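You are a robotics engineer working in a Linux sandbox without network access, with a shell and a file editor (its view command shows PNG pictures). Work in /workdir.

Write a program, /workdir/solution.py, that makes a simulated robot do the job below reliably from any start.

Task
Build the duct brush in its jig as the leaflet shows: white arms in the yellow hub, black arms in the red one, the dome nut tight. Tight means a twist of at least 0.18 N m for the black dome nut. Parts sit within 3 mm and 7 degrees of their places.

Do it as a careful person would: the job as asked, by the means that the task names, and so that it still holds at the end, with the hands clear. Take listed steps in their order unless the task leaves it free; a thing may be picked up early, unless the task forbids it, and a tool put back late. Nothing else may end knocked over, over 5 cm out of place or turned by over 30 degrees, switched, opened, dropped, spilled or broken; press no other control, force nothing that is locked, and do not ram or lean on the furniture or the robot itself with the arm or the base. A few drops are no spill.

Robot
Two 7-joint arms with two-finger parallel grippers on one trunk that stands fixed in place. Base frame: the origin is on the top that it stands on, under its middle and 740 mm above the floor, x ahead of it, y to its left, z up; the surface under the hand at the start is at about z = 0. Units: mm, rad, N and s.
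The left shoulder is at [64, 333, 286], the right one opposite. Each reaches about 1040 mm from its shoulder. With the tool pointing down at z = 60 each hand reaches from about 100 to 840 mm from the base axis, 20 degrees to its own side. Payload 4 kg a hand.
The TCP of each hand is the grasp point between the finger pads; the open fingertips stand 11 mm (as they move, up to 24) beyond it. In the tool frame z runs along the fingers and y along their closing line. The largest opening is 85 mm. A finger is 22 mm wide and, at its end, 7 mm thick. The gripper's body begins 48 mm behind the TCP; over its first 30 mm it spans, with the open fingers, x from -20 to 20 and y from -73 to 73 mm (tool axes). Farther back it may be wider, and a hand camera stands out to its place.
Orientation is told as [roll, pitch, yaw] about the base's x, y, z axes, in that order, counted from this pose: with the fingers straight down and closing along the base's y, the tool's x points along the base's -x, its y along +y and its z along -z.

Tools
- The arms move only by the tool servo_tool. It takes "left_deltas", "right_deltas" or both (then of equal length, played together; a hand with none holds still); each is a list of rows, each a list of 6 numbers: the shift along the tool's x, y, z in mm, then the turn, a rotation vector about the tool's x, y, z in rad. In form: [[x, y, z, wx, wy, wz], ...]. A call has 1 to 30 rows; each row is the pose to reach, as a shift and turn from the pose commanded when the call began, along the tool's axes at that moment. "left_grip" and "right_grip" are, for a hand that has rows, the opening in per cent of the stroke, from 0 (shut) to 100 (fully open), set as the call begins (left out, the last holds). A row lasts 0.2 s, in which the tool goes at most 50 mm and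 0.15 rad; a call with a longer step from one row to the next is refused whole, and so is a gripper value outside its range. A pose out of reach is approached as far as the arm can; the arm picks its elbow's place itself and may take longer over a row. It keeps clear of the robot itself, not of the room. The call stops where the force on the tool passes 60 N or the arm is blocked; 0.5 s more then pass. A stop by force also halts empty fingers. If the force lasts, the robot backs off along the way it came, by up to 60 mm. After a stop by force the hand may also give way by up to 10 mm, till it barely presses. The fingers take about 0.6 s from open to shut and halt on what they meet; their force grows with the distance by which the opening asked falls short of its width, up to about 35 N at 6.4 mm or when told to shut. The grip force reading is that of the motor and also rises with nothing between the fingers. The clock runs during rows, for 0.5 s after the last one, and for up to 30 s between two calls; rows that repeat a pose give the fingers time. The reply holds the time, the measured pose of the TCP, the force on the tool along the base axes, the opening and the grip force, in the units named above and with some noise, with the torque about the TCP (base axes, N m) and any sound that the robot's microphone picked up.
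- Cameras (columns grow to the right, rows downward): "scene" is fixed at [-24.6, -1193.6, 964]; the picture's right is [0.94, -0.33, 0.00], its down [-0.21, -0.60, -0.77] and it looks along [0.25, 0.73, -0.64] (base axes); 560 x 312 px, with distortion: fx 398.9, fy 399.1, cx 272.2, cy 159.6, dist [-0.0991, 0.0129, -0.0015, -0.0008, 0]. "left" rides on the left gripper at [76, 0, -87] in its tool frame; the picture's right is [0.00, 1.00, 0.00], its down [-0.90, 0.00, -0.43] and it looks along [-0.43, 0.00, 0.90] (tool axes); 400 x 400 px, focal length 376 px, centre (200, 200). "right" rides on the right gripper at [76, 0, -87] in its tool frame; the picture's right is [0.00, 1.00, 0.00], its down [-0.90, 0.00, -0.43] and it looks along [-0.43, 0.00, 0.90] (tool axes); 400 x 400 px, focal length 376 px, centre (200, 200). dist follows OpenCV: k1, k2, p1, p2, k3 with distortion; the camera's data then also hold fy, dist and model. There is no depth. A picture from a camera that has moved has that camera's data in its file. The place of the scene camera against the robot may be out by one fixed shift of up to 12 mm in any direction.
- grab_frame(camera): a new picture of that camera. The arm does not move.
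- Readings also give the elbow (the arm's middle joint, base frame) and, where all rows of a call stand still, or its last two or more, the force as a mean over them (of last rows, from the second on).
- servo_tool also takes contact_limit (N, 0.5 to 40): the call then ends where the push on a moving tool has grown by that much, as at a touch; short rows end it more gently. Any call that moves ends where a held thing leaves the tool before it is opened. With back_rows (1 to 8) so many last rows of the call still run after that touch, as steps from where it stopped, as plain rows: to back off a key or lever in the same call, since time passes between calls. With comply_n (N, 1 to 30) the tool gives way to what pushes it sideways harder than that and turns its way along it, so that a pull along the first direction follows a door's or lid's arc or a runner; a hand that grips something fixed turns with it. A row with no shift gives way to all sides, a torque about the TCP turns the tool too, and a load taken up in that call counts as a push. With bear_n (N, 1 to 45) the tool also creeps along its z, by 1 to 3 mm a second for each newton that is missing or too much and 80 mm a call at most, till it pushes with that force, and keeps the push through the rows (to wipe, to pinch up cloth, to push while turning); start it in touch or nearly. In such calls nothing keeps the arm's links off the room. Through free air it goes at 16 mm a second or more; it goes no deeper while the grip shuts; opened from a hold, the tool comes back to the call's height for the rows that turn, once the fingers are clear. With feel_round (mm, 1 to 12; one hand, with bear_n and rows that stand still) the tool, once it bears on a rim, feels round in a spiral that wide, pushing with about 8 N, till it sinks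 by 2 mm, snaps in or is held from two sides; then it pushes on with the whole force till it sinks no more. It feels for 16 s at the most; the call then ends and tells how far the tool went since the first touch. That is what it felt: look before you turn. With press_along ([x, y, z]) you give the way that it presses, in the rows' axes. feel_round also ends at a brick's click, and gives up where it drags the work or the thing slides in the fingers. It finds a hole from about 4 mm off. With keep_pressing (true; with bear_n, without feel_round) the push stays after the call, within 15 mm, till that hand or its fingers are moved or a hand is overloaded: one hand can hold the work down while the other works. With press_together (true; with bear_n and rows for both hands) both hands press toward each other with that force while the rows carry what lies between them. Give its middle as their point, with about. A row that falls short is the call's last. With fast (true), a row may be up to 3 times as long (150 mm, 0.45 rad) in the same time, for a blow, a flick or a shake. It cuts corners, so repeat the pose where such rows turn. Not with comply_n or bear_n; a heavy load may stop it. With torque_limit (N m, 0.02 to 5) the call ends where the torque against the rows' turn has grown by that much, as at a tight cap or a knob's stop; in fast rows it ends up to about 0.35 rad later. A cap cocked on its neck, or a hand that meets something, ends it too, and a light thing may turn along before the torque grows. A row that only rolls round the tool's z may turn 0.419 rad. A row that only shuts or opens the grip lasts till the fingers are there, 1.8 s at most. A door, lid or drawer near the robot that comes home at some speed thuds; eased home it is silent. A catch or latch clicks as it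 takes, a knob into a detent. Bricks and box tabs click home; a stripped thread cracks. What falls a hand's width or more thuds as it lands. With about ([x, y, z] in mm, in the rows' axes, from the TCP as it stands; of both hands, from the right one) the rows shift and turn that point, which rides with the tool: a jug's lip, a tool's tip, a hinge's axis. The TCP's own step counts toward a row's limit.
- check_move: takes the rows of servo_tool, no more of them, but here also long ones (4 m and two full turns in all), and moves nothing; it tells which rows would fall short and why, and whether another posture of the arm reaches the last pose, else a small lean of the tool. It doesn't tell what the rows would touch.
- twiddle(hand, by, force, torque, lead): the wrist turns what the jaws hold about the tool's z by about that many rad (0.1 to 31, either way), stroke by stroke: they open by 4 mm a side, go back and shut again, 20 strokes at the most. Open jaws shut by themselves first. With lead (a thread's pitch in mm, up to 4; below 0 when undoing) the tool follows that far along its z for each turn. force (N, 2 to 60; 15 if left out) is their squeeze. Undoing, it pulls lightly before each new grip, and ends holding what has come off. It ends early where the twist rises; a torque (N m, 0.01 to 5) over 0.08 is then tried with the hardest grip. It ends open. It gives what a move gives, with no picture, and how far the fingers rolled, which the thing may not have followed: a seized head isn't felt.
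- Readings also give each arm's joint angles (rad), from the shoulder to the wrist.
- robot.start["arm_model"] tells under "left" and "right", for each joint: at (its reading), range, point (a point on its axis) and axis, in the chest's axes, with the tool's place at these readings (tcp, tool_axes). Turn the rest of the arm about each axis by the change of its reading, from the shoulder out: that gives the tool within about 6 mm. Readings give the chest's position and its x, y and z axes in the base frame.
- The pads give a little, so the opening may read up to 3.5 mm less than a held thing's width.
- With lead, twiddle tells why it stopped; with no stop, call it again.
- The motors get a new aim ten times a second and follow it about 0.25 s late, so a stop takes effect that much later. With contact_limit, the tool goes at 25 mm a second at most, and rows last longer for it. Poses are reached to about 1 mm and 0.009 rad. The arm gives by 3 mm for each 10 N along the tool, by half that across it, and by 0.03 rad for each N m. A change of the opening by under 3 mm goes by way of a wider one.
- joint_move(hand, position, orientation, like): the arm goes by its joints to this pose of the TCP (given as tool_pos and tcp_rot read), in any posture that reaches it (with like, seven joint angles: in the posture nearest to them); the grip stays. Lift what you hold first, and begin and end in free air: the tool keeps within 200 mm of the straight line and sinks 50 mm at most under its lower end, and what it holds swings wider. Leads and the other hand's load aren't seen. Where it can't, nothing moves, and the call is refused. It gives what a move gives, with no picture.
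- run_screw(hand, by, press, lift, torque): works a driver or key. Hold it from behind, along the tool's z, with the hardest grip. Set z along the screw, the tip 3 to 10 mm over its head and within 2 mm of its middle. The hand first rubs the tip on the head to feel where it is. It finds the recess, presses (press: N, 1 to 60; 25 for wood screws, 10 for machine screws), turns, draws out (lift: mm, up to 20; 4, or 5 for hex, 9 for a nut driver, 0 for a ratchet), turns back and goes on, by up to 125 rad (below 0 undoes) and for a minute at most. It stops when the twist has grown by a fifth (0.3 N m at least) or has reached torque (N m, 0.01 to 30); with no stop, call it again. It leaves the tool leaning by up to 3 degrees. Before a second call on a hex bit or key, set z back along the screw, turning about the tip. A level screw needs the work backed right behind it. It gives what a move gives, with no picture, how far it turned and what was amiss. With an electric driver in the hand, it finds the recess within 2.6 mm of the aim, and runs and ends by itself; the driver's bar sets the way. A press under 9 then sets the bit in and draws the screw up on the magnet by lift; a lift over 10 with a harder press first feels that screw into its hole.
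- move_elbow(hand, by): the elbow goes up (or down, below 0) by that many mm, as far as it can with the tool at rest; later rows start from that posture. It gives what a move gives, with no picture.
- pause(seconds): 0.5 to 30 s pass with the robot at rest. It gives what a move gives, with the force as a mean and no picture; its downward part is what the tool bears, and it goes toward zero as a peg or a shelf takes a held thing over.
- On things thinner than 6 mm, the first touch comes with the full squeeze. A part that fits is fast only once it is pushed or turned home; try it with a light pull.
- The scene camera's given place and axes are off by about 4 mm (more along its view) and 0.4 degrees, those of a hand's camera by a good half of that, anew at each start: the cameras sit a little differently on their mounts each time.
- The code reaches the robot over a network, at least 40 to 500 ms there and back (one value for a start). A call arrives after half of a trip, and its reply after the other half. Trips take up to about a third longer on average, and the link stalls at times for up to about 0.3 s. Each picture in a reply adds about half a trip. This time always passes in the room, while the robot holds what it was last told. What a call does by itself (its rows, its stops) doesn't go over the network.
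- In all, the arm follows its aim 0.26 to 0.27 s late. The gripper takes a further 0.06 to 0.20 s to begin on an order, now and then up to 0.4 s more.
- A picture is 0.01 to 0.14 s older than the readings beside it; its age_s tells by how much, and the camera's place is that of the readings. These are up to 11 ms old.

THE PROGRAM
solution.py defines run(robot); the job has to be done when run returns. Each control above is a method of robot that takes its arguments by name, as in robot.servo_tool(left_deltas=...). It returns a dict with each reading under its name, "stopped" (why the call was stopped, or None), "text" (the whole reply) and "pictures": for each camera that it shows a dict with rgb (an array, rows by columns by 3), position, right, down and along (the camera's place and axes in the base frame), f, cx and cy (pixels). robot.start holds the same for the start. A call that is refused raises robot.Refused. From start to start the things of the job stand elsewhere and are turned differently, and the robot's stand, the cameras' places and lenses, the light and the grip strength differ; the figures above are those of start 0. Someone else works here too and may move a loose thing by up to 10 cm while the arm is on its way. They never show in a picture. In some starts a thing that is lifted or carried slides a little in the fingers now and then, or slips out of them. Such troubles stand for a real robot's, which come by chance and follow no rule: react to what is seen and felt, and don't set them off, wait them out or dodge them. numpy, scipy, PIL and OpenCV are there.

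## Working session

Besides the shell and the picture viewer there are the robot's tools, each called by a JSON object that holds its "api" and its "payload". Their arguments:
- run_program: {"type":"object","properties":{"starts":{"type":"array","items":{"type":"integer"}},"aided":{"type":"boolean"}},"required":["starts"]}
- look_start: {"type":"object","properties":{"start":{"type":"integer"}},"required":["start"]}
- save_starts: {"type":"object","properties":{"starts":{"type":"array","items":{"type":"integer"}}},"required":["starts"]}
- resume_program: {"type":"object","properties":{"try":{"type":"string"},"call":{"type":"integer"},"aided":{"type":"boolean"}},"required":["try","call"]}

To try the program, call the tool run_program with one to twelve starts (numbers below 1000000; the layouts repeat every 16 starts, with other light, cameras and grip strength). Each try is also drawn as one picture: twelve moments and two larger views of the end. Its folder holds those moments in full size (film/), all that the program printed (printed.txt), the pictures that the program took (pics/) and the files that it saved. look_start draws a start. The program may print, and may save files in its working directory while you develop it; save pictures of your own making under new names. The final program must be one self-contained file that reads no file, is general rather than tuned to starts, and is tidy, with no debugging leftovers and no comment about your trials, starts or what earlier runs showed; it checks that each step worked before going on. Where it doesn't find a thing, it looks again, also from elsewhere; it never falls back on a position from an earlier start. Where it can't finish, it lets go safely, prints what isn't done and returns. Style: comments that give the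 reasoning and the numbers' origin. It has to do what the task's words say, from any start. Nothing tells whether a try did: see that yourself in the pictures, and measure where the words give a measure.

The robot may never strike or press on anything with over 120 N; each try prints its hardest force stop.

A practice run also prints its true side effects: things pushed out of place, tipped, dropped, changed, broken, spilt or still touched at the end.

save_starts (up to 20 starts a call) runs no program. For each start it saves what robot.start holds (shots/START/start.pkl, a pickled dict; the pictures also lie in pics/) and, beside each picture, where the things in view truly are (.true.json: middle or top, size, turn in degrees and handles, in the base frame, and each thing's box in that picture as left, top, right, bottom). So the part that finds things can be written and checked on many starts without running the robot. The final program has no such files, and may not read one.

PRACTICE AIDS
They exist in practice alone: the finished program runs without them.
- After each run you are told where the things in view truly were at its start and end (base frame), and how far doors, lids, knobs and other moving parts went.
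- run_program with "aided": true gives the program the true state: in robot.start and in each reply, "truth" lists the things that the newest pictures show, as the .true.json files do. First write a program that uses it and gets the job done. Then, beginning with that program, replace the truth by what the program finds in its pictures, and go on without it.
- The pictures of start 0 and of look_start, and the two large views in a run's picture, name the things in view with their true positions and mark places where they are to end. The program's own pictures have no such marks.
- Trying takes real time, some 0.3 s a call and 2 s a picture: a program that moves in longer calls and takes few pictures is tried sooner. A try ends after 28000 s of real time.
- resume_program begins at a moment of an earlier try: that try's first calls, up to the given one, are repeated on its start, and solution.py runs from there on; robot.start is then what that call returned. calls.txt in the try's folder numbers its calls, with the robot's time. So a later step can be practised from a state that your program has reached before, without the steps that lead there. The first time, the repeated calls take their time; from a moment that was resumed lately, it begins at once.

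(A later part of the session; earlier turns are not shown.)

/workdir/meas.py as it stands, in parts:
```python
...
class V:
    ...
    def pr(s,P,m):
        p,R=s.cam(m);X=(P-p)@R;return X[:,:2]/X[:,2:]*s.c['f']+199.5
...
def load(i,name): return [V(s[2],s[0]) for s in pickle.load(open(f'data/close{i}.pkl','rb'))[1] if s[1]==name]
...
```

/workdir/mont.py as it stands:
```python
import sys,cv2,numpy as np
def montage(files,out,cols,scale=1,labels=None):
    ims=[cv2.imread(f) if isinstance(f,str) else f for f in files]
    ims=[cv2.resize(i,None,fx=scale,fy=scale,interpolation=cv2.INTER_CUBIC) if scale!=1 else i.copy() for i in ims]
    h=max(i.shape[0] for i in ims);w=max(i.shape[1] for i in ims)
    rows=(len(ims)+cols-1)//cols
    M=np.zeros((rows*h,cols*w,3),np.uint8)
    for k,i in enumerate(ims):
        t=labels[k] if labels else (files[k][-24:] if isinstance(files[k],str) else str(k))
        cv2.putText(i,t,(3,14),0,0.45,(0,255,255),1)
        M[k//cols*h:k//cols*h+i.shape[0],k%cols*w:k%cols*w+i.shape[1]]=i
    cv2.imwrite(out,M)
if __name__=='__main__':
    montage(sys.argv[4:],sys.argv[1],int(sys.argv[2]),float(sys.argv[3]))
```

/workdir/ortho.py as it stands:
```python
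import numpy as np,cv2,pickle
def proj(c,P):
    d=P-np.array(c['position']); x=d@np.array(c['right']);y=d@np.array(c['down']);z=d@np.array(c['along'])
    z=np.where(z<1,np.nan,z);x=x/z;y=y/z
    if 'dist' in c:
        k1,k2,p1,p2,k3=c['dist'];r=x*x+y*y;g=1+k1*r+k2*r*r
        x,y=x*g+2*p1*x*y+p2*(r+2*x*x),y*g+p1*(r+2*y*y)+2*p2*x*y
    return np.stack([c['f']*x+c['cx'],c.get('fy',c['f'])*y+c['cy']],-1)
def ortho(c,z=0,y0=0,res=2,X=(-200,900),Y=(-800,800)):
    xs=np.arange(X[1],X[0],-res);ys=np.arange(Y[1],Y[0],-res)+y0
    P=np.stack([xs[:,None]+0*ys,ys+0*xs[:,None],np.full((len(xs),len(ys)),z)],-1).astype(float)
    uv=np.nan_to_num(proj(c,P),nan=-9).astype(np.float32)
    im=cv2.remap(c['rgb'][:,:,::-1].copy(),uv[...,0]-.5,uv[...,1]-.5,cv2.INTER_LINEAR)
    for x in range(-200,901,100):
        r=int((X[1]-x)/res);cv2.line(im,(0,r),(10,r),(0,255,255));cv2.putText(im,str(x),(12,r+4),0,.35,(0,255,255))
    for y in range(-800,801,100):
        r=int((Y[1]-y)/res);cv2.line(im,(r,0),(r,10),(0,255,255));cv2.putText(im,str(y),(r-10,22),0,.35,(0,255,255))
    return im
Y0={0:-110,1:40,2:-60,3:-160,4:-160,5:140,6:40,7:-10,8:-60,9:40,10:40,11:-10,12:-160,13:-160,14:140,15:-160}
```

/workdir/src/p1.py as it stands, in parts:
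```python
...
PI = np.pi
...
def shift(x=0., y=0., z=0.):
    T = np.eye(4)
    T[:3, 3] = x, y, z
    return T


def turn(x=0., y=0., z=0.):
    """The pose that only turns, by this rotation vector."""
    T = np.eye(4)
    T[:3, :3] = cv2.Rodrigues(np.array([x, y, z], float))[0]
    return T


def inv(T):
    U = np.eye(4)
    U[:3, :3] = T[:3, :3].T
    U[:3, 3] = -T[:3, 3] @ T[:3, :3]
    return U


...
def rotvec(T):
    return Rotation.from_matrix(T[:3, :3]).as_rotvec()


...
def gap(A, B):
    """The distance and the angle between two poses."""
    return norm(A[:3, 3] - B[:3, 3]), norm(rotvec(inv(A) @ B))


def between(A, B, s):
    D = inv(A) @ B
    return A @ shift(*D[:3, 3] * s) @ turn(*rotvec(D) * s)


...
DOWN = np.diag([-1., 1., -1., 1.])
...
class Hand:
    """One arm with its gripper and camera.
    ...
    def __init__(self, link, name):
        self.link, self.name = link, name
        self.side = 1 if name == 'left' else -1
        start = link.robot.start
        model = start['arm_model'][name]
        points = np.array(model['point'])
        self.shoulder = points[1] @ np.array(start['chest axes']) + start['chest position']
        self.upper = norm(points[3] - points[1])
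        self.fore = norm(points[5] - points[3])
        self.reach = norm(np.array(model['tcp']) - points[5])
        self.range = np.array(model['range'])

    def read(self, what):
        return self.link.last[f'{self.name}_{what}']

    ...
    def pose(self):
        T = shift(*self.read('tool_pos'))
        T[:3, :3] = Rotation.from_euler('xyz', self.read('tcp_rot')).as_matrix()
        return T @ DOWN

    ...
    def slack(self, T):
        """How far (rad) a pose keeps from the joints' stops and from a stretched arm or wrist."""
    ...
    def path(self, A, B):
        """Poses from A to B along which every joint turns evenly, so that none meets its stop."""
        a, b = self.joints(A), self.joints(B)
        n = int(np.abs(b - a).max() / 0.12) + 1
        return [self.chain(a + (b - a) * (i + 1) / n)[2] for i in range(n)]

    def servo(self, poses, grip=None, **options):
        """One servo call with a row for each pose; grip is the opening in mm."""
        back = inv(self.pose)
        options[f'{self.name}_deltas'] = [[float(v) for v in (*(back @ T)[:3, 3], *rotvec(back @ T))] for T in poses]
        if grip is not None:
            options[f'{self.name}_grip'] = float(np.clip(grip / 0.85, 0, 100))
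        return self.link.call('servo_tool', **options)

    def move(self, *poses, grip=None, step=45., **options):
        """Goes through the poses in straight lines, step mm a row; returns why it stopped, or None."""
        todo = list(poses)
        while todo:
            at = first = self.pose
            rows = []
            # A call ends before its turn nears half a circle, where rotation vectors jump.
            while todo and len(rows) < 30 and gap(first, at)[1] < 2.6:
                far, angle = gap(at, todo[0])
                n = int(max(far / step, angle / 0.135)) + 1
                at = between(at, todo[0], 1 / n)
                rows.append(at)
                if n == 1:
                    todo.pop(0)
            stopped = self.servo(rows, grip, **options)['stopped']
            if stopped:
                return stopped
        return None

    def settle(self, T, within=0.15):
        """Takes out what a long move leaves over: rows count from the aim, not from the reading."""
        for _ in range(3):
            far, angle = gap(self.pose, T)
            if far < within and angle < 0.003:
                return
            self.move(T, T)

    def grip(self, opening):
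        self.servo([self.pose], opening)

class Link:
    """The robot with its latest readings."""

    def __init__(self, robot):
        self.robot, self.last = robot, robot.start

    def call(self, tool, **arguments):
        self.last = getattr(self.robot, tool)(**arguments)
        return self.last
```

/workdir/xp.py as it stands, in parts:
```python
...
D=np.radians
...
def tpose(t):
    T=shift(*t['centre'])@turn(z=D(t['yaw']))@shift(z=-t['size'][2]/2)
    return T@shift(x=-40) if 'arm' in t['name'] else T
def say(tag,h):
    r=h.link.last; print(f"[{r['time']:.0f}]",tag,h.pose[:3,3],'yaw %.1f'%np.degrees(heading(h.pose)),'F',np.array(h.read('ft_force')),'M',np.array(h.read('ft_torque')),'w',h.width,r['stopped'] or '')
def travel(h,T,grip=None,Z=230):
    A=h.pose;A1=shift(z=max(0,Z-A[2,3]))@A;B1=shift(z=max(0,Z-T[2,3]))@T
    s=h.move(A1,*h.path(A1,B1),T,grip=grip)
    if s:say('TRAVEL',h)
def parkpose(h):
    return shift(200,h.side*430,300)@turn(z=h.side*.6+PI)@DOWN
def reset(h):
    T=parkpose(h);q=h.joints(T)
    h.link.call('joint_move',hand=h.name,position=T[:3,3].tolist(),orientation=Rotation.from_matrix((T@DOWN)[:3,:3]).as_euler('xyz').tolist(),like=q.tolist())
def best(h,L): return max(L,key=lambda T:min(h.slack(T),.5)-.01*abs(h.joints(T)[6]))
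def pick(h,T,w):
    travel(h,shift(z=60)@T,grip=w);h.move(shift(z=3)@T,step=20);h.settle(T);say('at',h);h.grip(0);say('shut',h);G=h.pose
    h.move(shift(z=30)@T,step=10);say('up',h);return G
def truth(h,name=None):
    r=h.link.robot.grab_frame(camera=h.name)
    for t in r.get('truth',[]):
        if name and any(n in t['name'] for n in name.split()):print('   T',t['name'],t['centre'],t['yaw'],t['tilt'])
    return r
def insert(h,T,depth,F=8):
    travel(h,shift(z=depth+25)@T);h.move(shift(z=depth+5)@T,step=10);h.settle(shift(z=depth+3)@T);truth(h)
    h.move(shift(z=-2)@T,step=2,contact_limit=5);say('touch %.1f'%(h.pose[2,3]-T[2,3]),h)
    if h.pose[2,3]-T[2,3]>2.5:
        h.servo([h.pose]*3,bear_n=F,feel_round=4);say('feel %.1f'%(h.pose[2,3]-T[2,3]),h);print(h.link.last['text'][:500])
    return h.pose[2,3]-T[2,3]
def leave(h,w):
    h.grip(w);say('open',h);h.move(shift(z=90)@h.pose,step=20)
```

View /workdir/v/a.png

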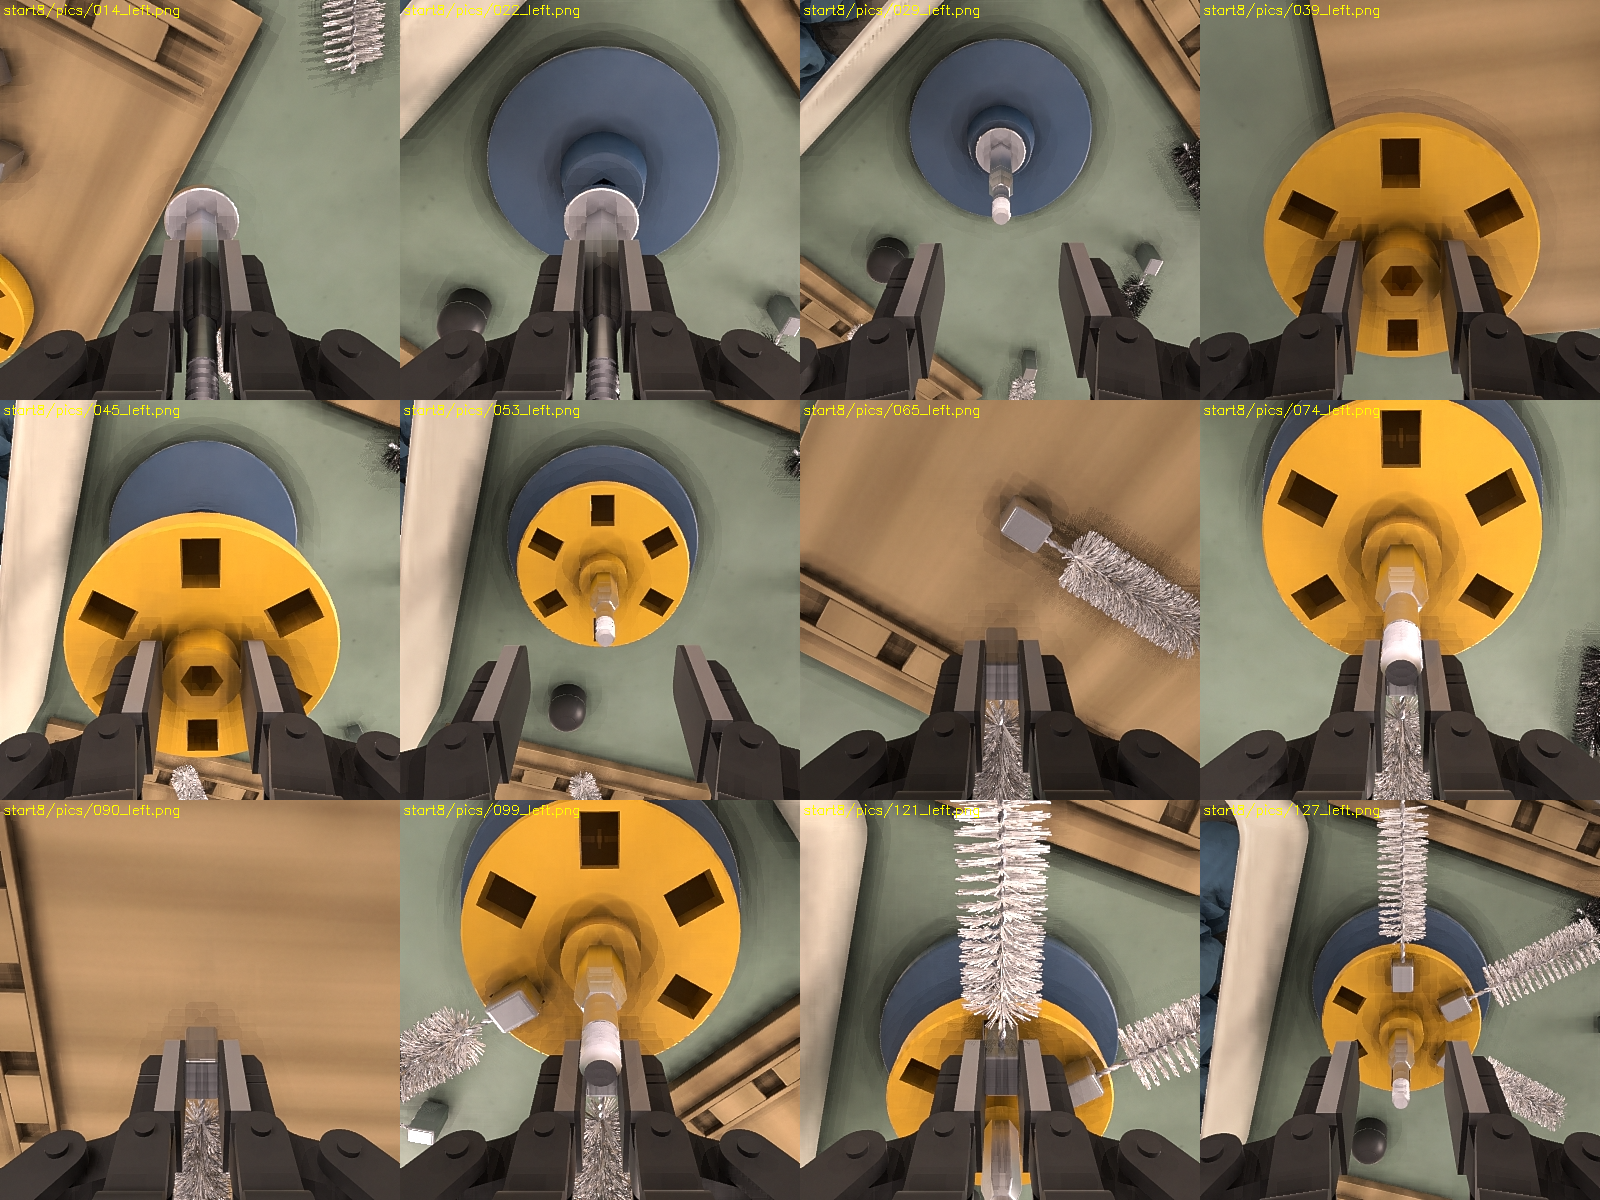

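```bash
cd /workdir; python - <<'E'
import pickle
for t in pickle.load(open('data/survey8.pkl','rb'))[2]: pass
import json,glob
for f in glob.glob('shots/8/pics/*.true.json'):
    d=json.load(open(f)); d=d if isinstance(d,list) else d.get('things',d)
    print([(t['name'],t['centre'],t['yaw']) for t in d if 'nut' in t['name'] or 'disc' in t['name']])
E
grep -h "nut" runs/009_start8/printed.txt | head -2
cat > solution.py <<'E'
import sys; sys.path.insert(0,'/workdir')
from xp import *
def run(robot):
    L=Link(robot);H={n:Hand(L,n) for n in('left','right')};l,r=H['left'],H['right']
    reset(l);reset(r)
    h=r;aim=[parkpose(r)]
    def go(Ts,tag,**k):
        b=inv(aim[0]);L.call('servo_tool',right_deltas=[[float(v) for v in(*(b@T)[:3,3],*rotvec(b@T))] for T in Ts],**k);aim[0]=Ts[-1]
        print(f"[{L.last['time']:.1f}]",tag,h.pose[:3,3]-aim[0][:3,3],1000*rotvec(h.pose@inv(aim[0])),np.array(h.read('ft_force')),'q3',h.read('joint angles')[2])
    def line(T,n): return [between(aim[0],T,(i+1)/n) for i in range(n)]
    go(line(aim[0],1),'start')
    for T in(shift(400,-100,200)@turn(z=-1.5)@DOWN,shift(300,-300,150)@turn(z=2)@DOWN,shift(400,100,200)@turn(z=3)@DOWN):
        P=h.path(aim[0],T);Q=[]
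        a=aim[0]
        for p in P:Q+=[between(a,p,.5),p];a=p
        while Q: go(Q[:30],'far');Q=Q[30:]
        for i in range(3):go(line(T,1),' still')
        go(line(shift(z=-60)@T,4),'down')
        for i in range(2):go(line(aim[0],1),' still')
        for d in(.3,.3,.3,-.3,-1,1):go(line(shift(d)@aim[0],1),' x%+.1f'%d)
        go(line(aim[0],6),' still6')
        go(line(shift(z=-20)@aim[0],10),'slow',contact_limit=5)
E
```

```text
[]
[]
[]
```

{"api": "run_program", "payload": {"starts": [8]}}

```text
start 8: the program ran to its end; ended at 91 s after 49 calls; force stops 0; side effects: none; picture: runs/010_start8/film.png
truly, at the start (base frame, mm): round jig middle [424.0, -109.0, 21.0], turned 168.0 degrees; hexagon arbor middle [216.0, 176.0, 58.0], turned -153.0 degrees; yellow hub middle [318.0, 320.0, 23.0], turned 113.0 degrees; white brush arm middle [158.0, 265.0, 15.0], turned 140.0 degrees; white brush arm middle [456.0, 397.0, 15.0], turned 141.0 degrees; white brush arm middle [208.0, 58.0, 15.0], turned 127.0 degrees; white brush arm middle [555.0, 304.0, 15.0], turned 14.0 degrees; white brush arm middle [353.0, 211.0, 24.0], turned 2.0 degrees; white brush arm middle [351.0, 137.0, 24.0], turned -56.0 degrees; red hub middle [314.0, -405.0, 23.0], turned 89.0 degrees; black brush arm middle [321.0, -259.0, 24.0], turned 169.0 degrees; black brush arm middle [286.0, -199.0, 15.0], turned -6.0 degrees; black brush arm middle [239.0, -97.0, 15.0], turned 124.0 degrees; black brush arm middle [204.0, -403.0, 15.0], turned -91.0 degrees; black brush arm middle [287.0, -512.0, 15.0], turned -153.0 degrees; black brush arm middle [476.0, -285.0, 24.0], turned -90.0 degrees
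truly, at the end (base frame, mm): round jig middle [424.0, -109.0, 21.0], turned 168.0 degrees; hexagon arbor middle [216.0, 176.0, 58.0], turned -153.0 degrees; yellow hub middle [318.0, 320.0, 23.0], turned 113.0 degrees; white brush arm middle [158.0, 265.0, 15.0], turned 140.0 degrees; white brush arm middle [456.0, 397.0, 15.0], turned 141.0 degrees; white brush arm middle [208.0, 58.0, 15.0], turned 127.0 degrees; white brush arm middle [555.0, 304.0, 15.0], turned 14.0 degrees; white brush arm middle [353.0, 211.0, 24.0], turned 2.0 degrees; white brush arm middle [351.0, 137.0, 24.0], turned -56.0 degrees; black brush arm middle [321.0, -259.0, 24.0], turned 169.0 degrees; black brush arm middle [286.0, -199.0, 15.0], turned -6.0 degrees; black brush arm middle [239.0, -97.0, 15.0], turned 124.0 degrees; black brush arm middle [204.0, -403.0, 15.0], turned -91.0 degrees; black brush arm middle [287.0, -512.0, 15.0], turned -153.0 degrees; black brush arm middle [476.0, -285.0, 24.0], turned -90.0 degrees; black dome nut middle [408.0, 34.0, 17.0], turned -109.0 degrees
0.2] [ 2.99  0.21 -1.  ] [-0.7 -0.9 -0.3] q3 -0.476
[37.5]  still6 [-0.5 -0.1 -0.2] [ 2.99  0.21 -1.  ] [0.2 0.3 0.1] q3 -0.476
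[40.3] slow [-0.7 -0.4  0.6] [ 2.99  0.21 -1.  ] [-0.5 -0.3  0.5] q3 -0.459
[47.2] far [-0.01  0.58 -0.76] [-2.67 -0.94  1.2 ] [ 0.6 -0.5 -0.3] q3 0.049
[50.1] far [-0.4  1.1  0.5] [ 2.73  1.24 -3.  ] [ 0.3 -0.6  0.4] q3 0.185
[51.1]  still [-0.1  1.1  0.4] [-0.  0. -2.] [ 0.  -0.4  0.8] q3 0.183
[52.2]  still [-0.2  1.   0.4] [-0.  0. -2.] [ 0.1 -0.3  0. ] q3 0.183
[53.2]  still [-0.1  1.   0.4] [-0.  0. -2.] [-0.4 -0.6  1.5] q3 0.183
[54.8] down [-0.4  0.4  0.1] [-0.  0. -2.] [-0.6  0.1 -0.2] q3 0.155
[55.8]  still [-0.5  0.5  0.4] [-0.  0. -2.] [ 0.2 -0.1 -0.9] q3 0.155
[56.9]  still [-0.5  0.5  0.4] [-0.  0. -2.] [-0.1 -0.5  0.4] q3 0.155
[57.9]  x+0.3 [-0.8  0.5  0.4] [-0.  0. -2.] [-0.2  0.1 -0.1] q3 0.155
[58.9]  x+0.3 [ 0.2  0.1 -0.5] [-0.  0. -2.] [ 0.  -0.6 -0.2] q3 0.154
[60.0]  x+0.3 [-0.2  0.1 -0.5] [-0.  0. -2.] [1.  0.7 0. ] q3 0.154
[61.0]  x-0.3 [ 0.1  0.1 -0.5] [-0.  0. -2.] [-0.5 -0.6 -0.3] q3 0.154
[62.0]  x-1.0 [ 0.   0.6 -0.9] [-0.  0. -2.] [-0.1  0.6  0.1] q3 0.154
[63.0]  x+1.0 [ 0.1 -0.1 -0.6] [-0.  0. -2.] [0.5 0.2 0.2] q3 0.154
[65.1]  still6 [ 0.  -0.1 -0.6] [-0.  0. -2.] [ 0.1  0.4 -0.4] q3 0.154
[67.9] slow [ 0.  -0.3  0.1] [-0.  0. -2.] [-0.1  0.4 -0.3] q3 0.124
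[73.2] far [-1.  -0.1 -0.3] [-3.39 -2.55  1.  ] [ 1.6 -0.5  0.1] q3 -0.086
[74.2]  still [-0.7 -0.5  0. ] [-2.4  -2.69 -1.  ] [ 0.2 -0.1  0.7] q3 -0.086
[75.2]  still [-0.7 -0.5 -0.1] [-2.4  -2.69 -1.  ] [ 0.   0.5 -0.7] q3 -0.086
[76.3]  still [-0.7 -0.5 -0.1] [-2.4  -2.69 -1.  ] [-0.3 -0.4  0.3] q3 -0.086
[77.9] down [ 0.  -0.5 -0.6] [-2.4  -2.69 -1.  ] [ 0.4 -0.2  1. ] q3 -0.079
[78.9]  still [ 0.  -0.3 -0.1] [-2.4  -2.69 -1.  ] [ 0.2  0.8 -0.5] q3 -0.079
[80.0]  still [-0.1 -0.3 -0.2] [-2.4  -2.69 -1.  ] [-0.3 -0.2 -0.8] q3 -0.08
[81.0]  x+0.3 [-0.3 -0.3 -0.2] [-2.4  -2.69 -1.  ] [-0.6  1.4 -0.3] q3 -0.079
[82.0]  x+0.3 [-0.7 -0.3 -0.2] [-2.4  -2.69 -1.  ] [-1.5  0.5  0. ] q3 -0.08
[83.1]  x+0.3 [-1.  -0.3 -0.2] [-2.4  -2.69 -1.  ] [ 0.   0.1 -0.4] q3 -0.079
[84.1]  x-0.3 [-0.7 -0.3 -0.2] [-2.4  -2.69 -1.  ] [-0.3 -0.6  0.4] q3 -0.08
[85.1]  x-1.0 [-0.7 -0.3 -0.2] [-2.4  -2.69 -1.  ] [-0.7  0.2 -0.1] q3 -0.08
[86.1]  x+1.0 [-0.4 -0.6 -1.2] [-2.4  -2.69 -1.  ] [ 0.7 -1.1  0.1] q3 -0.079
[88.1]  still6 [-0.5 -0.5 -1. ] [-2.4  -2.69 -1.  ] [-0.4 -0.2 -0.3] q3 -0.079
[91.0] slow [ 0.3  0.1 -0.3] [-2.4  -2.69 -1.  ] [ 0.8 -0.2  0.6] q3 -0.103
```

```bash
cd /workdir; python - <<'E'
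s=open('src/p1.py').read()
a=s.index("    def servo(self");b=s.index("class Link")
s=s[:a]+'''    def servo(self, poses, grip=None, **options):
        """One servo call with a row for each pose; grip is the opening in mm. Returns why it stopped."""
        steps = [inv(self.aim) @ T for T in poses]
        options[f'{self.name}_deltas'] = [[float(v) for v in (*D[:3, 3], *rotvec(D))] for D in steps]
        if grip is not None:
            options[f'{self.name}_grip'] = float(np.clip(grip / 0.85, 0, 100))
        stopped = self.link.call('servo_tool', **options)['stopped']
        if stopped or 'bear_n' in options or 'comply_n' in options:
            self.aim = self.pose
        else:
            self.aim = poses[-1]
        return stopped

    def move(self, *poses, grip=None, step=45., **options):
        """Goes through the poses in straight lines, step mm a row; returns why it stopped, or None."""
        todo = list(poses)
        while todo:
            at, rows = self.aim, []
            # A call ends before its turn nears half a circle, where rotation vectors jump.
            while todo and len(rows) < 30 and gap(self.aim, at)[1] < 2.6:
                far, angle = gap(at, todo[0])
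                n = int(max(far / step, angle / 0.135)) + 1
                at = between(at, todo[0], 1 / n)
                rows.append(at)
                if n == 1:
                    todo.pop(0)
            stopped = self.servo(rows, grip, **options)
            if stopped:
                return stopped
        return None

    def grip(self, opening):
        self.servo([self.aim], opening)


'''+s[b:]
s=s.replace("        self.range = np.array(model['range'])\n","        self.range = np.array(model['range'])\n        self.aim = self.pose      # rows count from the pose last commanded, not from the one read\n")
open('src/p1.py','w').write(s)
s=open('xp.py').read()
s=s.replace("like=q.tolist())","like=q.tolist());h.aim=T").replace("h.move(shift(z=3)@T,step=20);h.settle(T)","h.move(T,step=20)").replace("h.move(shift(z=depth+5)@T,step=10);h.settle(shift(z=depth+3)@T);truth(h)","h.move(shift(z=depth+3)@T,step=10)").replace("A=h.pose;A1","A=h.aim;A1").replace("h.move(shift(z=90)@h.pose","h.move(shift(z=90)@h.aim").replace("[h.pose]*3","[h.aim]*3").replace(";print(h.link.last['text'][:500])","")
open('xp.py','w').write(s)
E
cat > solution.py <<'E'
import sys; sys.path.insert(0,'/workdir')
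from xp import *
def run(robot):
    L=Link(robot)
    L.robot.start.update({k:v for k,v in pickle.load(open('/workdir/shots/8/start.pkl','rb')).items() if k in('arm_model','chest axes','chest position') and k not in robot.start})
    L.call('pause',seconds=.5)
    H={n:Hand(L,n) for n in('left','right')};l,r=H['left'],H['right']
    TT=pickle.load(open(f'/workdir/data/survey8.pkl','rb'))[2]
    get=lambda n:[tpose(t) for t in TT if n in t['name'] and t['tilt']==0]
    travel(l,parkpose(l))
    J=get('jig')[0]
    Y=get('red')[0]
    pick(r,best(r,[Y@shift(z=42.5)@turn(z=k*PI/3+PI/6)@DOWN for k in range(6)]),50)
    T=best(r,[J@shift(z=75+42.5)@turn(z=k*PI/3+PI/6)@DOWN for k in range(6)])
    # wrong by 12 degrees and 2 mm on purpose
    T=shift(2)@T@turn(z=D(12))
    travel(r,shift(z=70)@T)
    r.move(shift(z=-2)@T,step=3,contact_limit=6);say('touch %.1f'%(r.pose[2,3]-T[2,3]),r);truth(r,'red arbor jig')
    if r.pose[2,3]-T[2,3]>3:
        r.servo([r.aim]*20,bear_n=8,comply_n=2);say('bear %.1f'%(r.pose[2,3]-T[2,3]),r);truth(r,'red arbor jig')
    if r.pose[2,3]-T[2,3]>3:
        r.servo([r.aim@turn(z=-D(1.2)*(i+1)) for i in range(10)],bear_n=8,comply_n=2);say('bear %.1f'%(r.pose[2,3]-T[2,3]),r);truth(r,'red arbor jig')
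    leave(r,50);truth(r,'red arbor jig')
    W=get('black')[1];g=[shift(z=38)@turn(z=a)@DOWN for a in(0,PI)]
    P=J@turn(z=PI/6)@shift(36,0,79);g=max(g,key=lambda g:min(r.slack(W@g),r.slack(P@g)))
    pick(r,W@g,36);insert(r,P@turn(z=D(4))@shift(1,1)@g,12);leave(r,30);truth(r,'black red jig')
    C=shift(426,-413,9)
    pick(r,best(r,[C@shift(z=31)@turn(z=k*PI/3)@DOWN for k in range(6)]),50);truth(r,'disc')
    T=best(r,[J@shift(z=103+31)@turn(z=k*PI/3)@DOWN for k in range(6)])
    insert(r,T,34);leave(r,50);truth(r,'disc jig')
    N=shift(408,34,0)
    pick(r,best(r,[N@shift(z=27)@turn(z=k*PI/3)@DOWN for k in range(6)]),55);truth(r,'nut')
    T=best(r,[J@shift(z=120+27)@turn(z=k*PI/3)@DOWN for k in range(6)])
    travel(r,shift(z=30)@T);r.move(shift(z=18)@T,step=10)
    r.move(T,step=1,contact_limit=3);say('touch %.1f'%(r.pose[2,3]-T[2,3]),r);truth(r,'nut jig')
    for i in range(4):
        a=L.call('twiddle',hand='right',by=25,lead=1.25,torque=.3,force=15);say('tw %.1f'%(r.pose[2,3]-T[2,3]),r);print([x for x in a['text'].split('\n') if not x.startswith(('left_','right_','chest'))]);truth(r,'nut jig arbor')
        if a['stopped'] and 'twist' in a['stopped']:break
    r.aim=r.pose;leave(r,55);truth(r,'nut jig arbor disc')
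E
```

```text
(no output)
```

{"api": "resume_program", "payload": {"try": "runs/009_start8", "call": 101, "aided": true}}

```text
start 8: the program ran to its end; ended at 512 s after 58 calls; force stops 0; side effects: none; picture: runs/011_start8/film.png
truly, at the start (base frame, mm): round jig middle [424.0, -109.0, 21.0], turned 168.0 degrees; hexagon arbor middle [216.0, 176.0, 58.0], turned -153.0 degrees; yellow hub middle [318.0, 320.0, 23.0], turned 113.0 degrees; white brush arm middle [158.0, 265.0, 15.0], turned 140.0 degrees; white brush arm middle [456.0, 397.0, 15.0], turned 141.0 degrees; white brush arm middle [208.0, 58.0, 15.0], turned 127.0 degrees; white brush arm middle [555.0, 304.0, 15.0], turned 14.0 degrees; white brush arm middle [353.0, 211.0, 24.0], turned 2.0 degrees; white brush arm middle [351.0, 137.0, 24.0], turned -56.0 degrees; red hub middle [314.0, -405.0, 23.0], turned 89.0 degrees; black brush arm middle [321.0, -259.0, 24.0], turned 169.0 degrees; black brush arm middle [286.0, -199.0, 15.0], turned -6.0 degrees; black brush arm middle [239.0, -97.0, 15.0], turned 124.0 degrees; black brush arm middle [204.0, -403.0, 15.0], turned -91.0 degrees; black brush arm middle [287.0, -512.0, 15.0], turned -153.0 degrees; black brush arm middle [476.0, -285.0, 24.0], turned -90.0 degrees
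truly, at the end (base frame, mm): round jig middle [424.0, -109.0, 21.0], turned 168.0 degrees; hexagon arbor middle [424.0, -109.0, 77.0], turned -134.0 degrees; yellow hub middle [424.0, -109.0, 61.0], turned 45.0 degrees; white brush arm middle [158.0, 265.0, 15.0], turned 140.0 degrees; white brush arm middle [444.0, -182.0, 66.0], turned -74.0 degrees; white brush arm middle [208.0, 58.0, 15.0], turned 127.0 degrees; white brush arm middle [555.0, 304.0, 15.0], turned 14.0 degrees; white brush arm middle [370.0, -162.0, 66.0], turned -135.0 degrees; white brush arm middle [351.0, -89.0, 66.0], turned 165.0 degrees; red hub middle [424.0, -109.0, 90.0], turned 106.0 degrees; black brush arm middle [321.0, -259.0, 24.0], turned 169.0 degrees; black brush arm middle [351.0, -131.0, 94.0], turned -163.0 degrees; black brush arm middle [239.0, -97.0, 15.0], turned 124.0 degrees; black brush arm middle [204.0, -403.0, 15.0], turned -91.0 degrees; black brush arm middle [476.0, -285.0, 24.0], turned -90.0 degrees; grey cover disc middle [425.0, -108.0, 112.0], turned -45.0 degrees
.0, -136.0, 94.0] -159.0 0
   T black brush arm [239.0, -97.0, 15.0] 124.0 0
   T black brush arm [204.0, -403.0, 15.0] -91.0 0
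   T black brush arm [287.0, -512.0, 15.0] -153.0 0
   T black brush arm [476.0, -285.0, 24.0] -90.0 0
[289] at [ 425.3 -413.3   39.6] yaw 0.0 F [-0.1 -0.7 -0.8] M [-0.01  0.02  0.  ] w 50.1 
[291] shut [ 425.3 -413.4   39.9] yaw 0.0 F [-0.5  0.1 -1.4] M [-0.01  0.02 -0.02] w 26.1 
[292] up [ 425.6 -413.2   70.5] yaw -0.1 F [-0.4  0.8 -1.5] M [ 0.03 -0.01 -0.06] w 26.1 
[303] touch 0.9 [ 424.3 -109.4  134.9] yaw 48.1 F [-0.6  0.   0.9] M [-0.03  0.    0.03] w 26.1 stopped in row 20 (right hand): the force on the tool changed by as much as was asked; the commanded pose now lies on the row's line, as far along as the tool got
[305] open [ 424.3 -109.4  134.8] yaw 48.1 F [-0.9  0.2  0.4] M [-0.03 -0.01 -0.01] w 49.8 
   T round jig [424.0, -109.0, 21.0] 168.0 0
[312] at [408.8  33.   25.8] yaw 59.8 F [-0.5  0.3 -0.5] M [ 0.02 -0.01 -0.05] w 55.4 
[314] shut [408.8  32.7  25.6] yaw 59.7 F [-0.1  1.3  0.4] M [ 0.02 -0.05  0.  ] w 31.4 
[315] up [408.5  33.2  56.7] yaw 59.7 F [-0.3 -0.9 -0.5] M [-0.01  0.    0.01] w 31.4 
[324] touch 7.2 [ 424.  -108.7  154.2] yaw 48.0 F [-1.  -1.  -1.1] M [-0.04  0.04 -0.02] w 31.4 stopped in row 13 (right hand): the force on the tool changed by as much as was asked; the commanded pose now lies on the row's line, as far along as the tool got
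   T round jig [424.0, -109.0, 21.0] 168.0 0
[391] tw 3.9 [ 424.3 -108.9  150.9] yaw 177.9 F [-0.3  0.1 -0.4] M [0.   0.   0.03] w 47.3 
['time: 390.6', 'fingers rolled: 16.581', 'strokes: 6']
   T round jig [424.0, -109.0, 21.0] 168.0 0
   T hexagon arbor [424.0, -109.0, 77.0] -134.0 0
[452] tw 1.5 [ 424.  -109.3  148.5] yaw 177.7 F [-0.7 -0.9 -0.1] M [0.   0.01 0.  ] w 47.3 
['time: 451.8', 'fingers rolled: 12.566', 'strokes: 5']
   T round jig [424.0, -109.0, 21.0] 168.0 0
   T hexagon arbor [424.0, -109.0, 77.0] -134.0 0
[508] tw 0.7 [ 423.7 -109.3  147.7] yaw -122.5 F [ 1.5 -0.9  0. ] M [ 0.03  0.01 -0.04] w 46.8 the twist at the wrist rose to the torque asked for
['time: 508.1', 'fingers rolled: 8.866', 'strokes: 5', 'stopped: the twist at the wrist rose to the torque asked for']
   T round jig [424.0, -109.0, 21.0] 168.0 0
   T hexagon arbor [424.0, -109.0, 77.0] -134.0 0
[510] open [ 423.7 -109.3  147.7] yaw -122.5 F [ 0.1 -0.5  0.7] M [-0.01  0.01 -0.01] w 55.3 
   T round jig [424.0, -109.0, 21.0] 168.0 0
   T hexagon arbor [424.0, -109.0, 77.0] -134.0 0
```

```bash
cd /workdir; grep -v "T white\|T black\|^left_\|^right_" runs/011_start8/printed.txt | cut -c1-130 | head -30; P=runs/011_start8/pics; python mont.py v/a.png 4 1 $(ls $P/*right.png | tail -12)
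```

```text
[227] at [ 314.1 -406.4   52.2] yaw -1.1 F [ 0.8 -0.4 -0.2] M [-0.01  0.01 -0.02] w 49.7 
[229] shut [ 313.8 -406.3   52.1] yaw -1.0 F [ 0.2 -0.7  0.2] M [-0.01  0.03  0.02] w 24.0 
[230] up [ 313.4 -405.7   81.6] yaw -1.1 F [-0.8 -0.7 -0.6] M [0.01 0.   0.01] w 24.0 
[239] touch 27.8 [ 424.7 -108.8  145.3] yaw 6.2 F [-2.2 -0.5  1. ] M [0.01 0.12 0.02] w 24.0 stopped in row 17 (right hand): the f
   T round jig [424.0, -109.0, 21.0] 168.0 0
   T hexagon arbor [425.0, -109.0, 77.0] -132.0 1
   T red hub [425.0, -109.0, 116.0] 96.0 0
[244] bear 27.5 [ 423.7 -109.2  145. ] yaw 6.2 F [-0.9 -0.4  6.7] M [-0.01  0.04  0.01] w 24.0 
   T round jig [424.0, -109.0, 21.0] 168.0 0
   T hexagon arbor [424.0, -109.0, 77.0] -132.0 0
   T red hub [424.0, -109.0, 116.0] 96.0 0
[247] bear 20.8 [ 423.4 -109.3  138.3] yaw 18.1 F [ 0.2  0.1 -0.3] M [-0.02 -0.01  0.  ] w 24.0 
   T round jig [424.0, -109.0, 21.0] 168.0 0
   T hexagon arbor [424.0, -109.0, 77.0] -132.0 0
   T red hub [423.0, -109.0, 109.0] 108.0 0
[249] open [ 422.9 -109.1  138. ] yaw 18.1 F [-0.4 -0.1  0.4] M [-0.01  0.   -0.03] w 50.7 
   T round jig [424.0, -109.0, 21.0] 168.0 0
   T hexagon arbor [424.0, -109.0, 77.0] -132.0 0
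   T red hub [424.0, -109.0, 90.0] 107.0 0
[261] at [ 244.4 -195.5   38.7] yaw 174.1 F [-1.  -0.1  0. ] M [-0.02  0.02  0.01] w 35.5 
[262] shut [ 244.6 -195.5   38.6] yaw 174.1 F [-0.5  0.   0.3] M [ 0.   -0.01  0.01] w 12.0 
[264] up [ 244.7 -196.2   68.8] yaw 174.1 F [-0.1 -0.4  0. ] M [-0.01  0.   -0.01] w 12.0 
[275] touch 16.1 [ 388.2 -122.   133.1] yaw 21.8 F [ 0.1 -0.9  0.8] M [0.01 0.01 0.01] w 12.0 stopped in row 3 (right hand): the f
[281] feel 3.8 [ 390.5 -120.8  120.8] yaw 21.8 F [ 0.5 -0.4  0.3] M [ 0.    0.01 -0.02] w 12.0 stopped in row 3 (right hand): it s
[282] open [ 390.5 -120.8  120.7] yaw 21.8 F [-0.3  0.6  0.5] M [0.02 0.01 0.01] w 30.2 
   T round jig [424.0, -109.0, 21.0] 168.0 0
   T red hub [424.0, -109.0, 90.0] 110.0 0
[289] at [ 425.3 -413.3   39.6] yaw 0.0 F [-0.1 -0.7 -0.8] M [-0.01  0.02  0.  ] w 50.1 
[291] shut [ 425.3 -413.4   39.9] yaw 0.0 F [-0.5  0.1 -1.4] M [-0.01  0.02 -0.02] w 26.1 
[292] up [ 425.6 -413.2   70.5] yaw -0.1 F [-0.4  0.8 -1.5] M [ 0.03 -0.01 -0.06] w 26.1 
```

View /workdir/v/a.png

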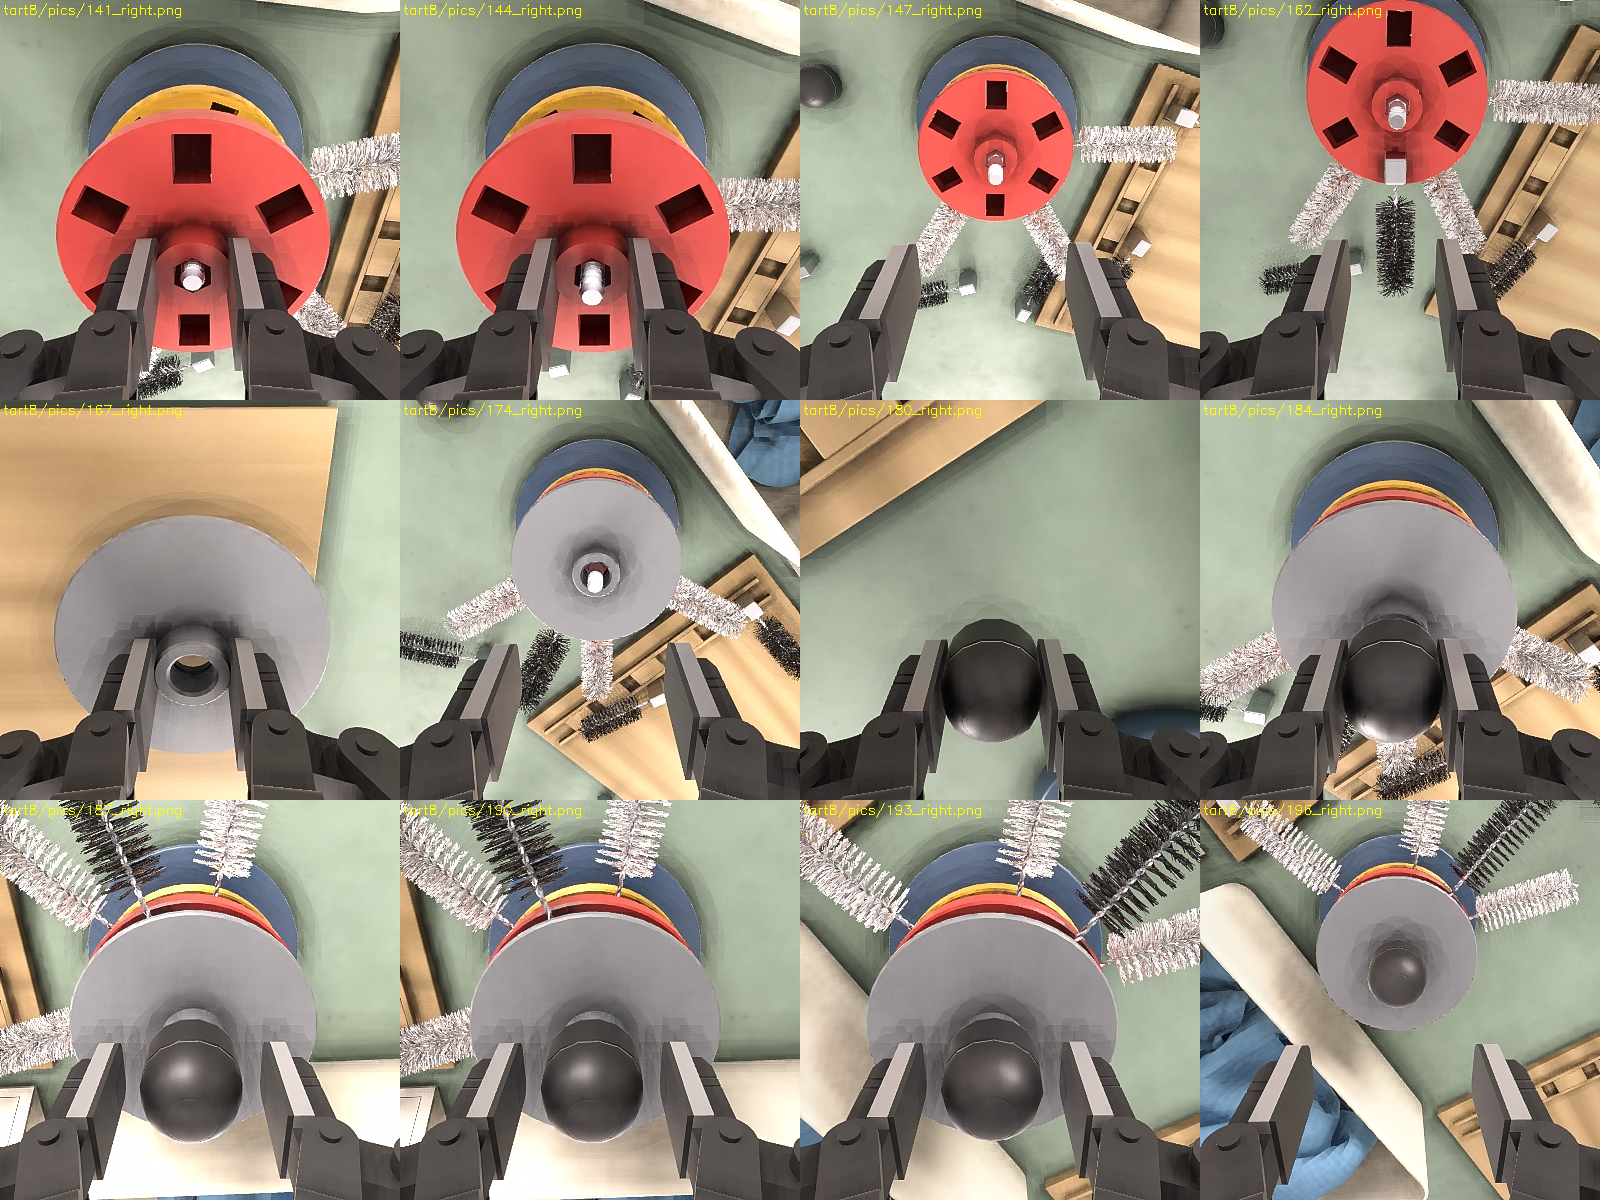

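```bash
cd /workdir; cat > v/t.py <<'E'
import sys; sys.path.insert(0,'/workdir')
from meas import *
from ortho import proj
tiles=[]
for i in range(16):
    L,S,T=pickle.load(open(f'data/survey{i}.pkl','rb'))
    for hs in (S[:4],S[4:]):
        H=np.zeros((200,200));
        for h,c,_ in hs:
            g=np.log(cv2.GaussianBlur(c['rgb'].astype(np.float32),(0,0),1)+4)
            u=g[...,0]-g[...,1];v=g[...,2]-g[...,1]
            H+=np.histogram2d(v.ravel(),u.ravel(),200,[[-1.3,.7],[-.7,1.3]])[0]
        im=cv2.applyColorMap(np.uint8(np.clip(np.log1p(H)*28,0,255)),cv2.COLORMAP_INFERNO)
        cv2.drawMarker(im,(70,130),(255,255,0),0,6)
        c=hs[0][1];f=np.log(np.median(np.vstack([h[1]['rgb'][300:380,5:30].reshape(-1,3) for h in hs]),0)+4.)
        cv2.circle(im,(int(70+100*(f[0]-f[1])),int(130+100*(f[2]-f[1]))),3,(0,255,0))
        tiles.append(im)
montage(tiles,'v/a.png',8,1.2,[f'{i//2}{"LR"[i%2]}' for i in range(32)])
E
python v/t.py
```

```text
(no output)
```

View /workdir/v/a.png

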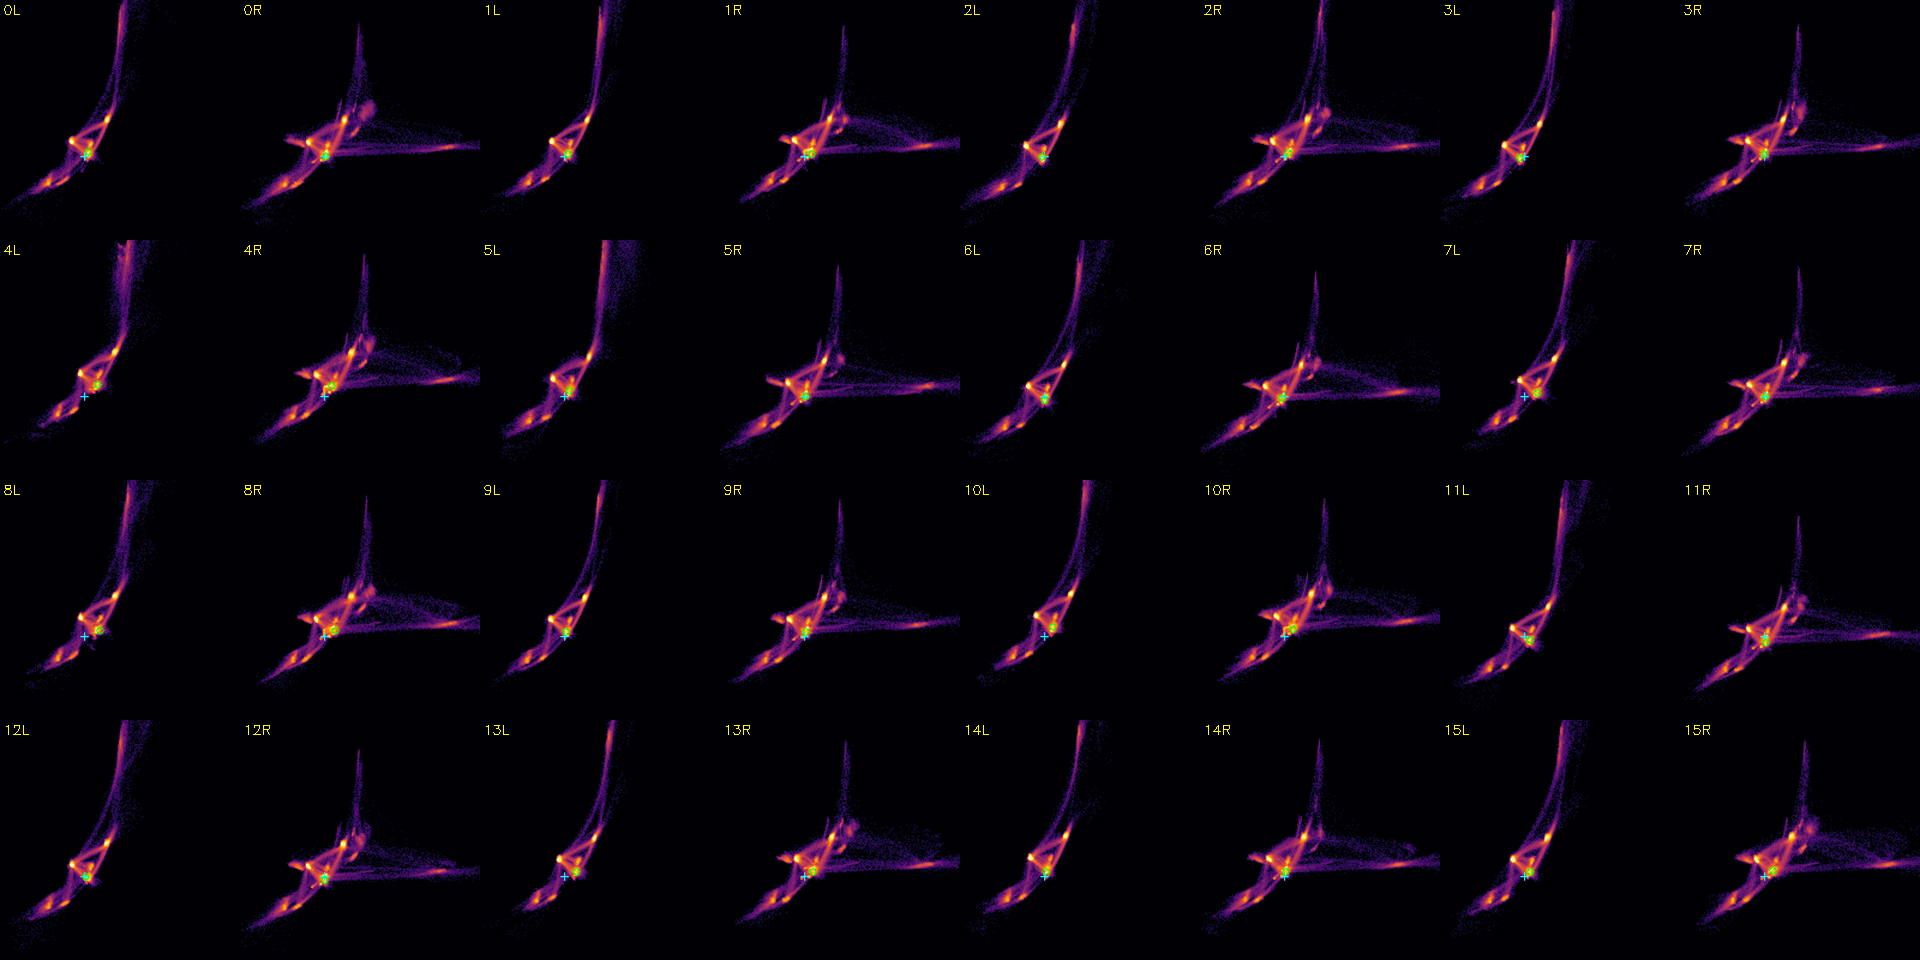

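```bash
cd /workdir; cat > v/t.py <<'E'
import sys; sys.path.insert(0,'/workdir')
from meas import *
M=pickle.load(open('data/mounts.pkl','rb'))
def orth(v,m,z,X,Y,res):
    a,b=np.meshgrid(np.arange(Y[1],Y[0],-res),np.arange(X[1],X[0],-res))
    u=v.pr(np.c_[b.ravel(),a.ravel(),np.full(a.size,z)],m).reshape(a.shape+(2,)).astype(np.float32)
    im=cv2.remap(v.c['rgb'][:,:,::-1].copy(),u[...,0],u[...,1],cv2.INTER_CUBIC).astype(np.float32)
    ok=(u.min(2)>2)&(u.max(2)<397)&~((u[...,1]>250)&(abs(u[...,0]-200)>120))
    return im/ v.c['rgb'].mean()*130,ok
vs=load(6,'tray');X=(200,540);Y=(160,480)
ims=[]
for z in(9,14,17,20,25,30):
    o=[orth(v,M[6]['left'],z,X,Y,.5) for v in vs]
    im=np.uint8(np.clip(sum(a*b[...,None] for a,b in o)/(sum(b for a,b in o)[...,None]+1e-6),0,255))
    for x in range(X[0],X[1],20):cv2.putText(im,str(x),(0,int((X[1]-x)*2)+4),0,.35,(0,255,255))
    for y in range(Y[0],Y[1],20):cv2.line(im,(int((Y[1]-y)*2),660),(int((Y[1]-y)*2),680),(0,255,255));cv2.putText(im,str(y),(int((Y[1]-y)*2)-10,655),0,.35,(0,255,255))
    ims.append(im)
montage(ims,'v/a.png',3,1,['9','14','17','20','25','30'])
E
python v/t.py
```

```text
(no output)
```

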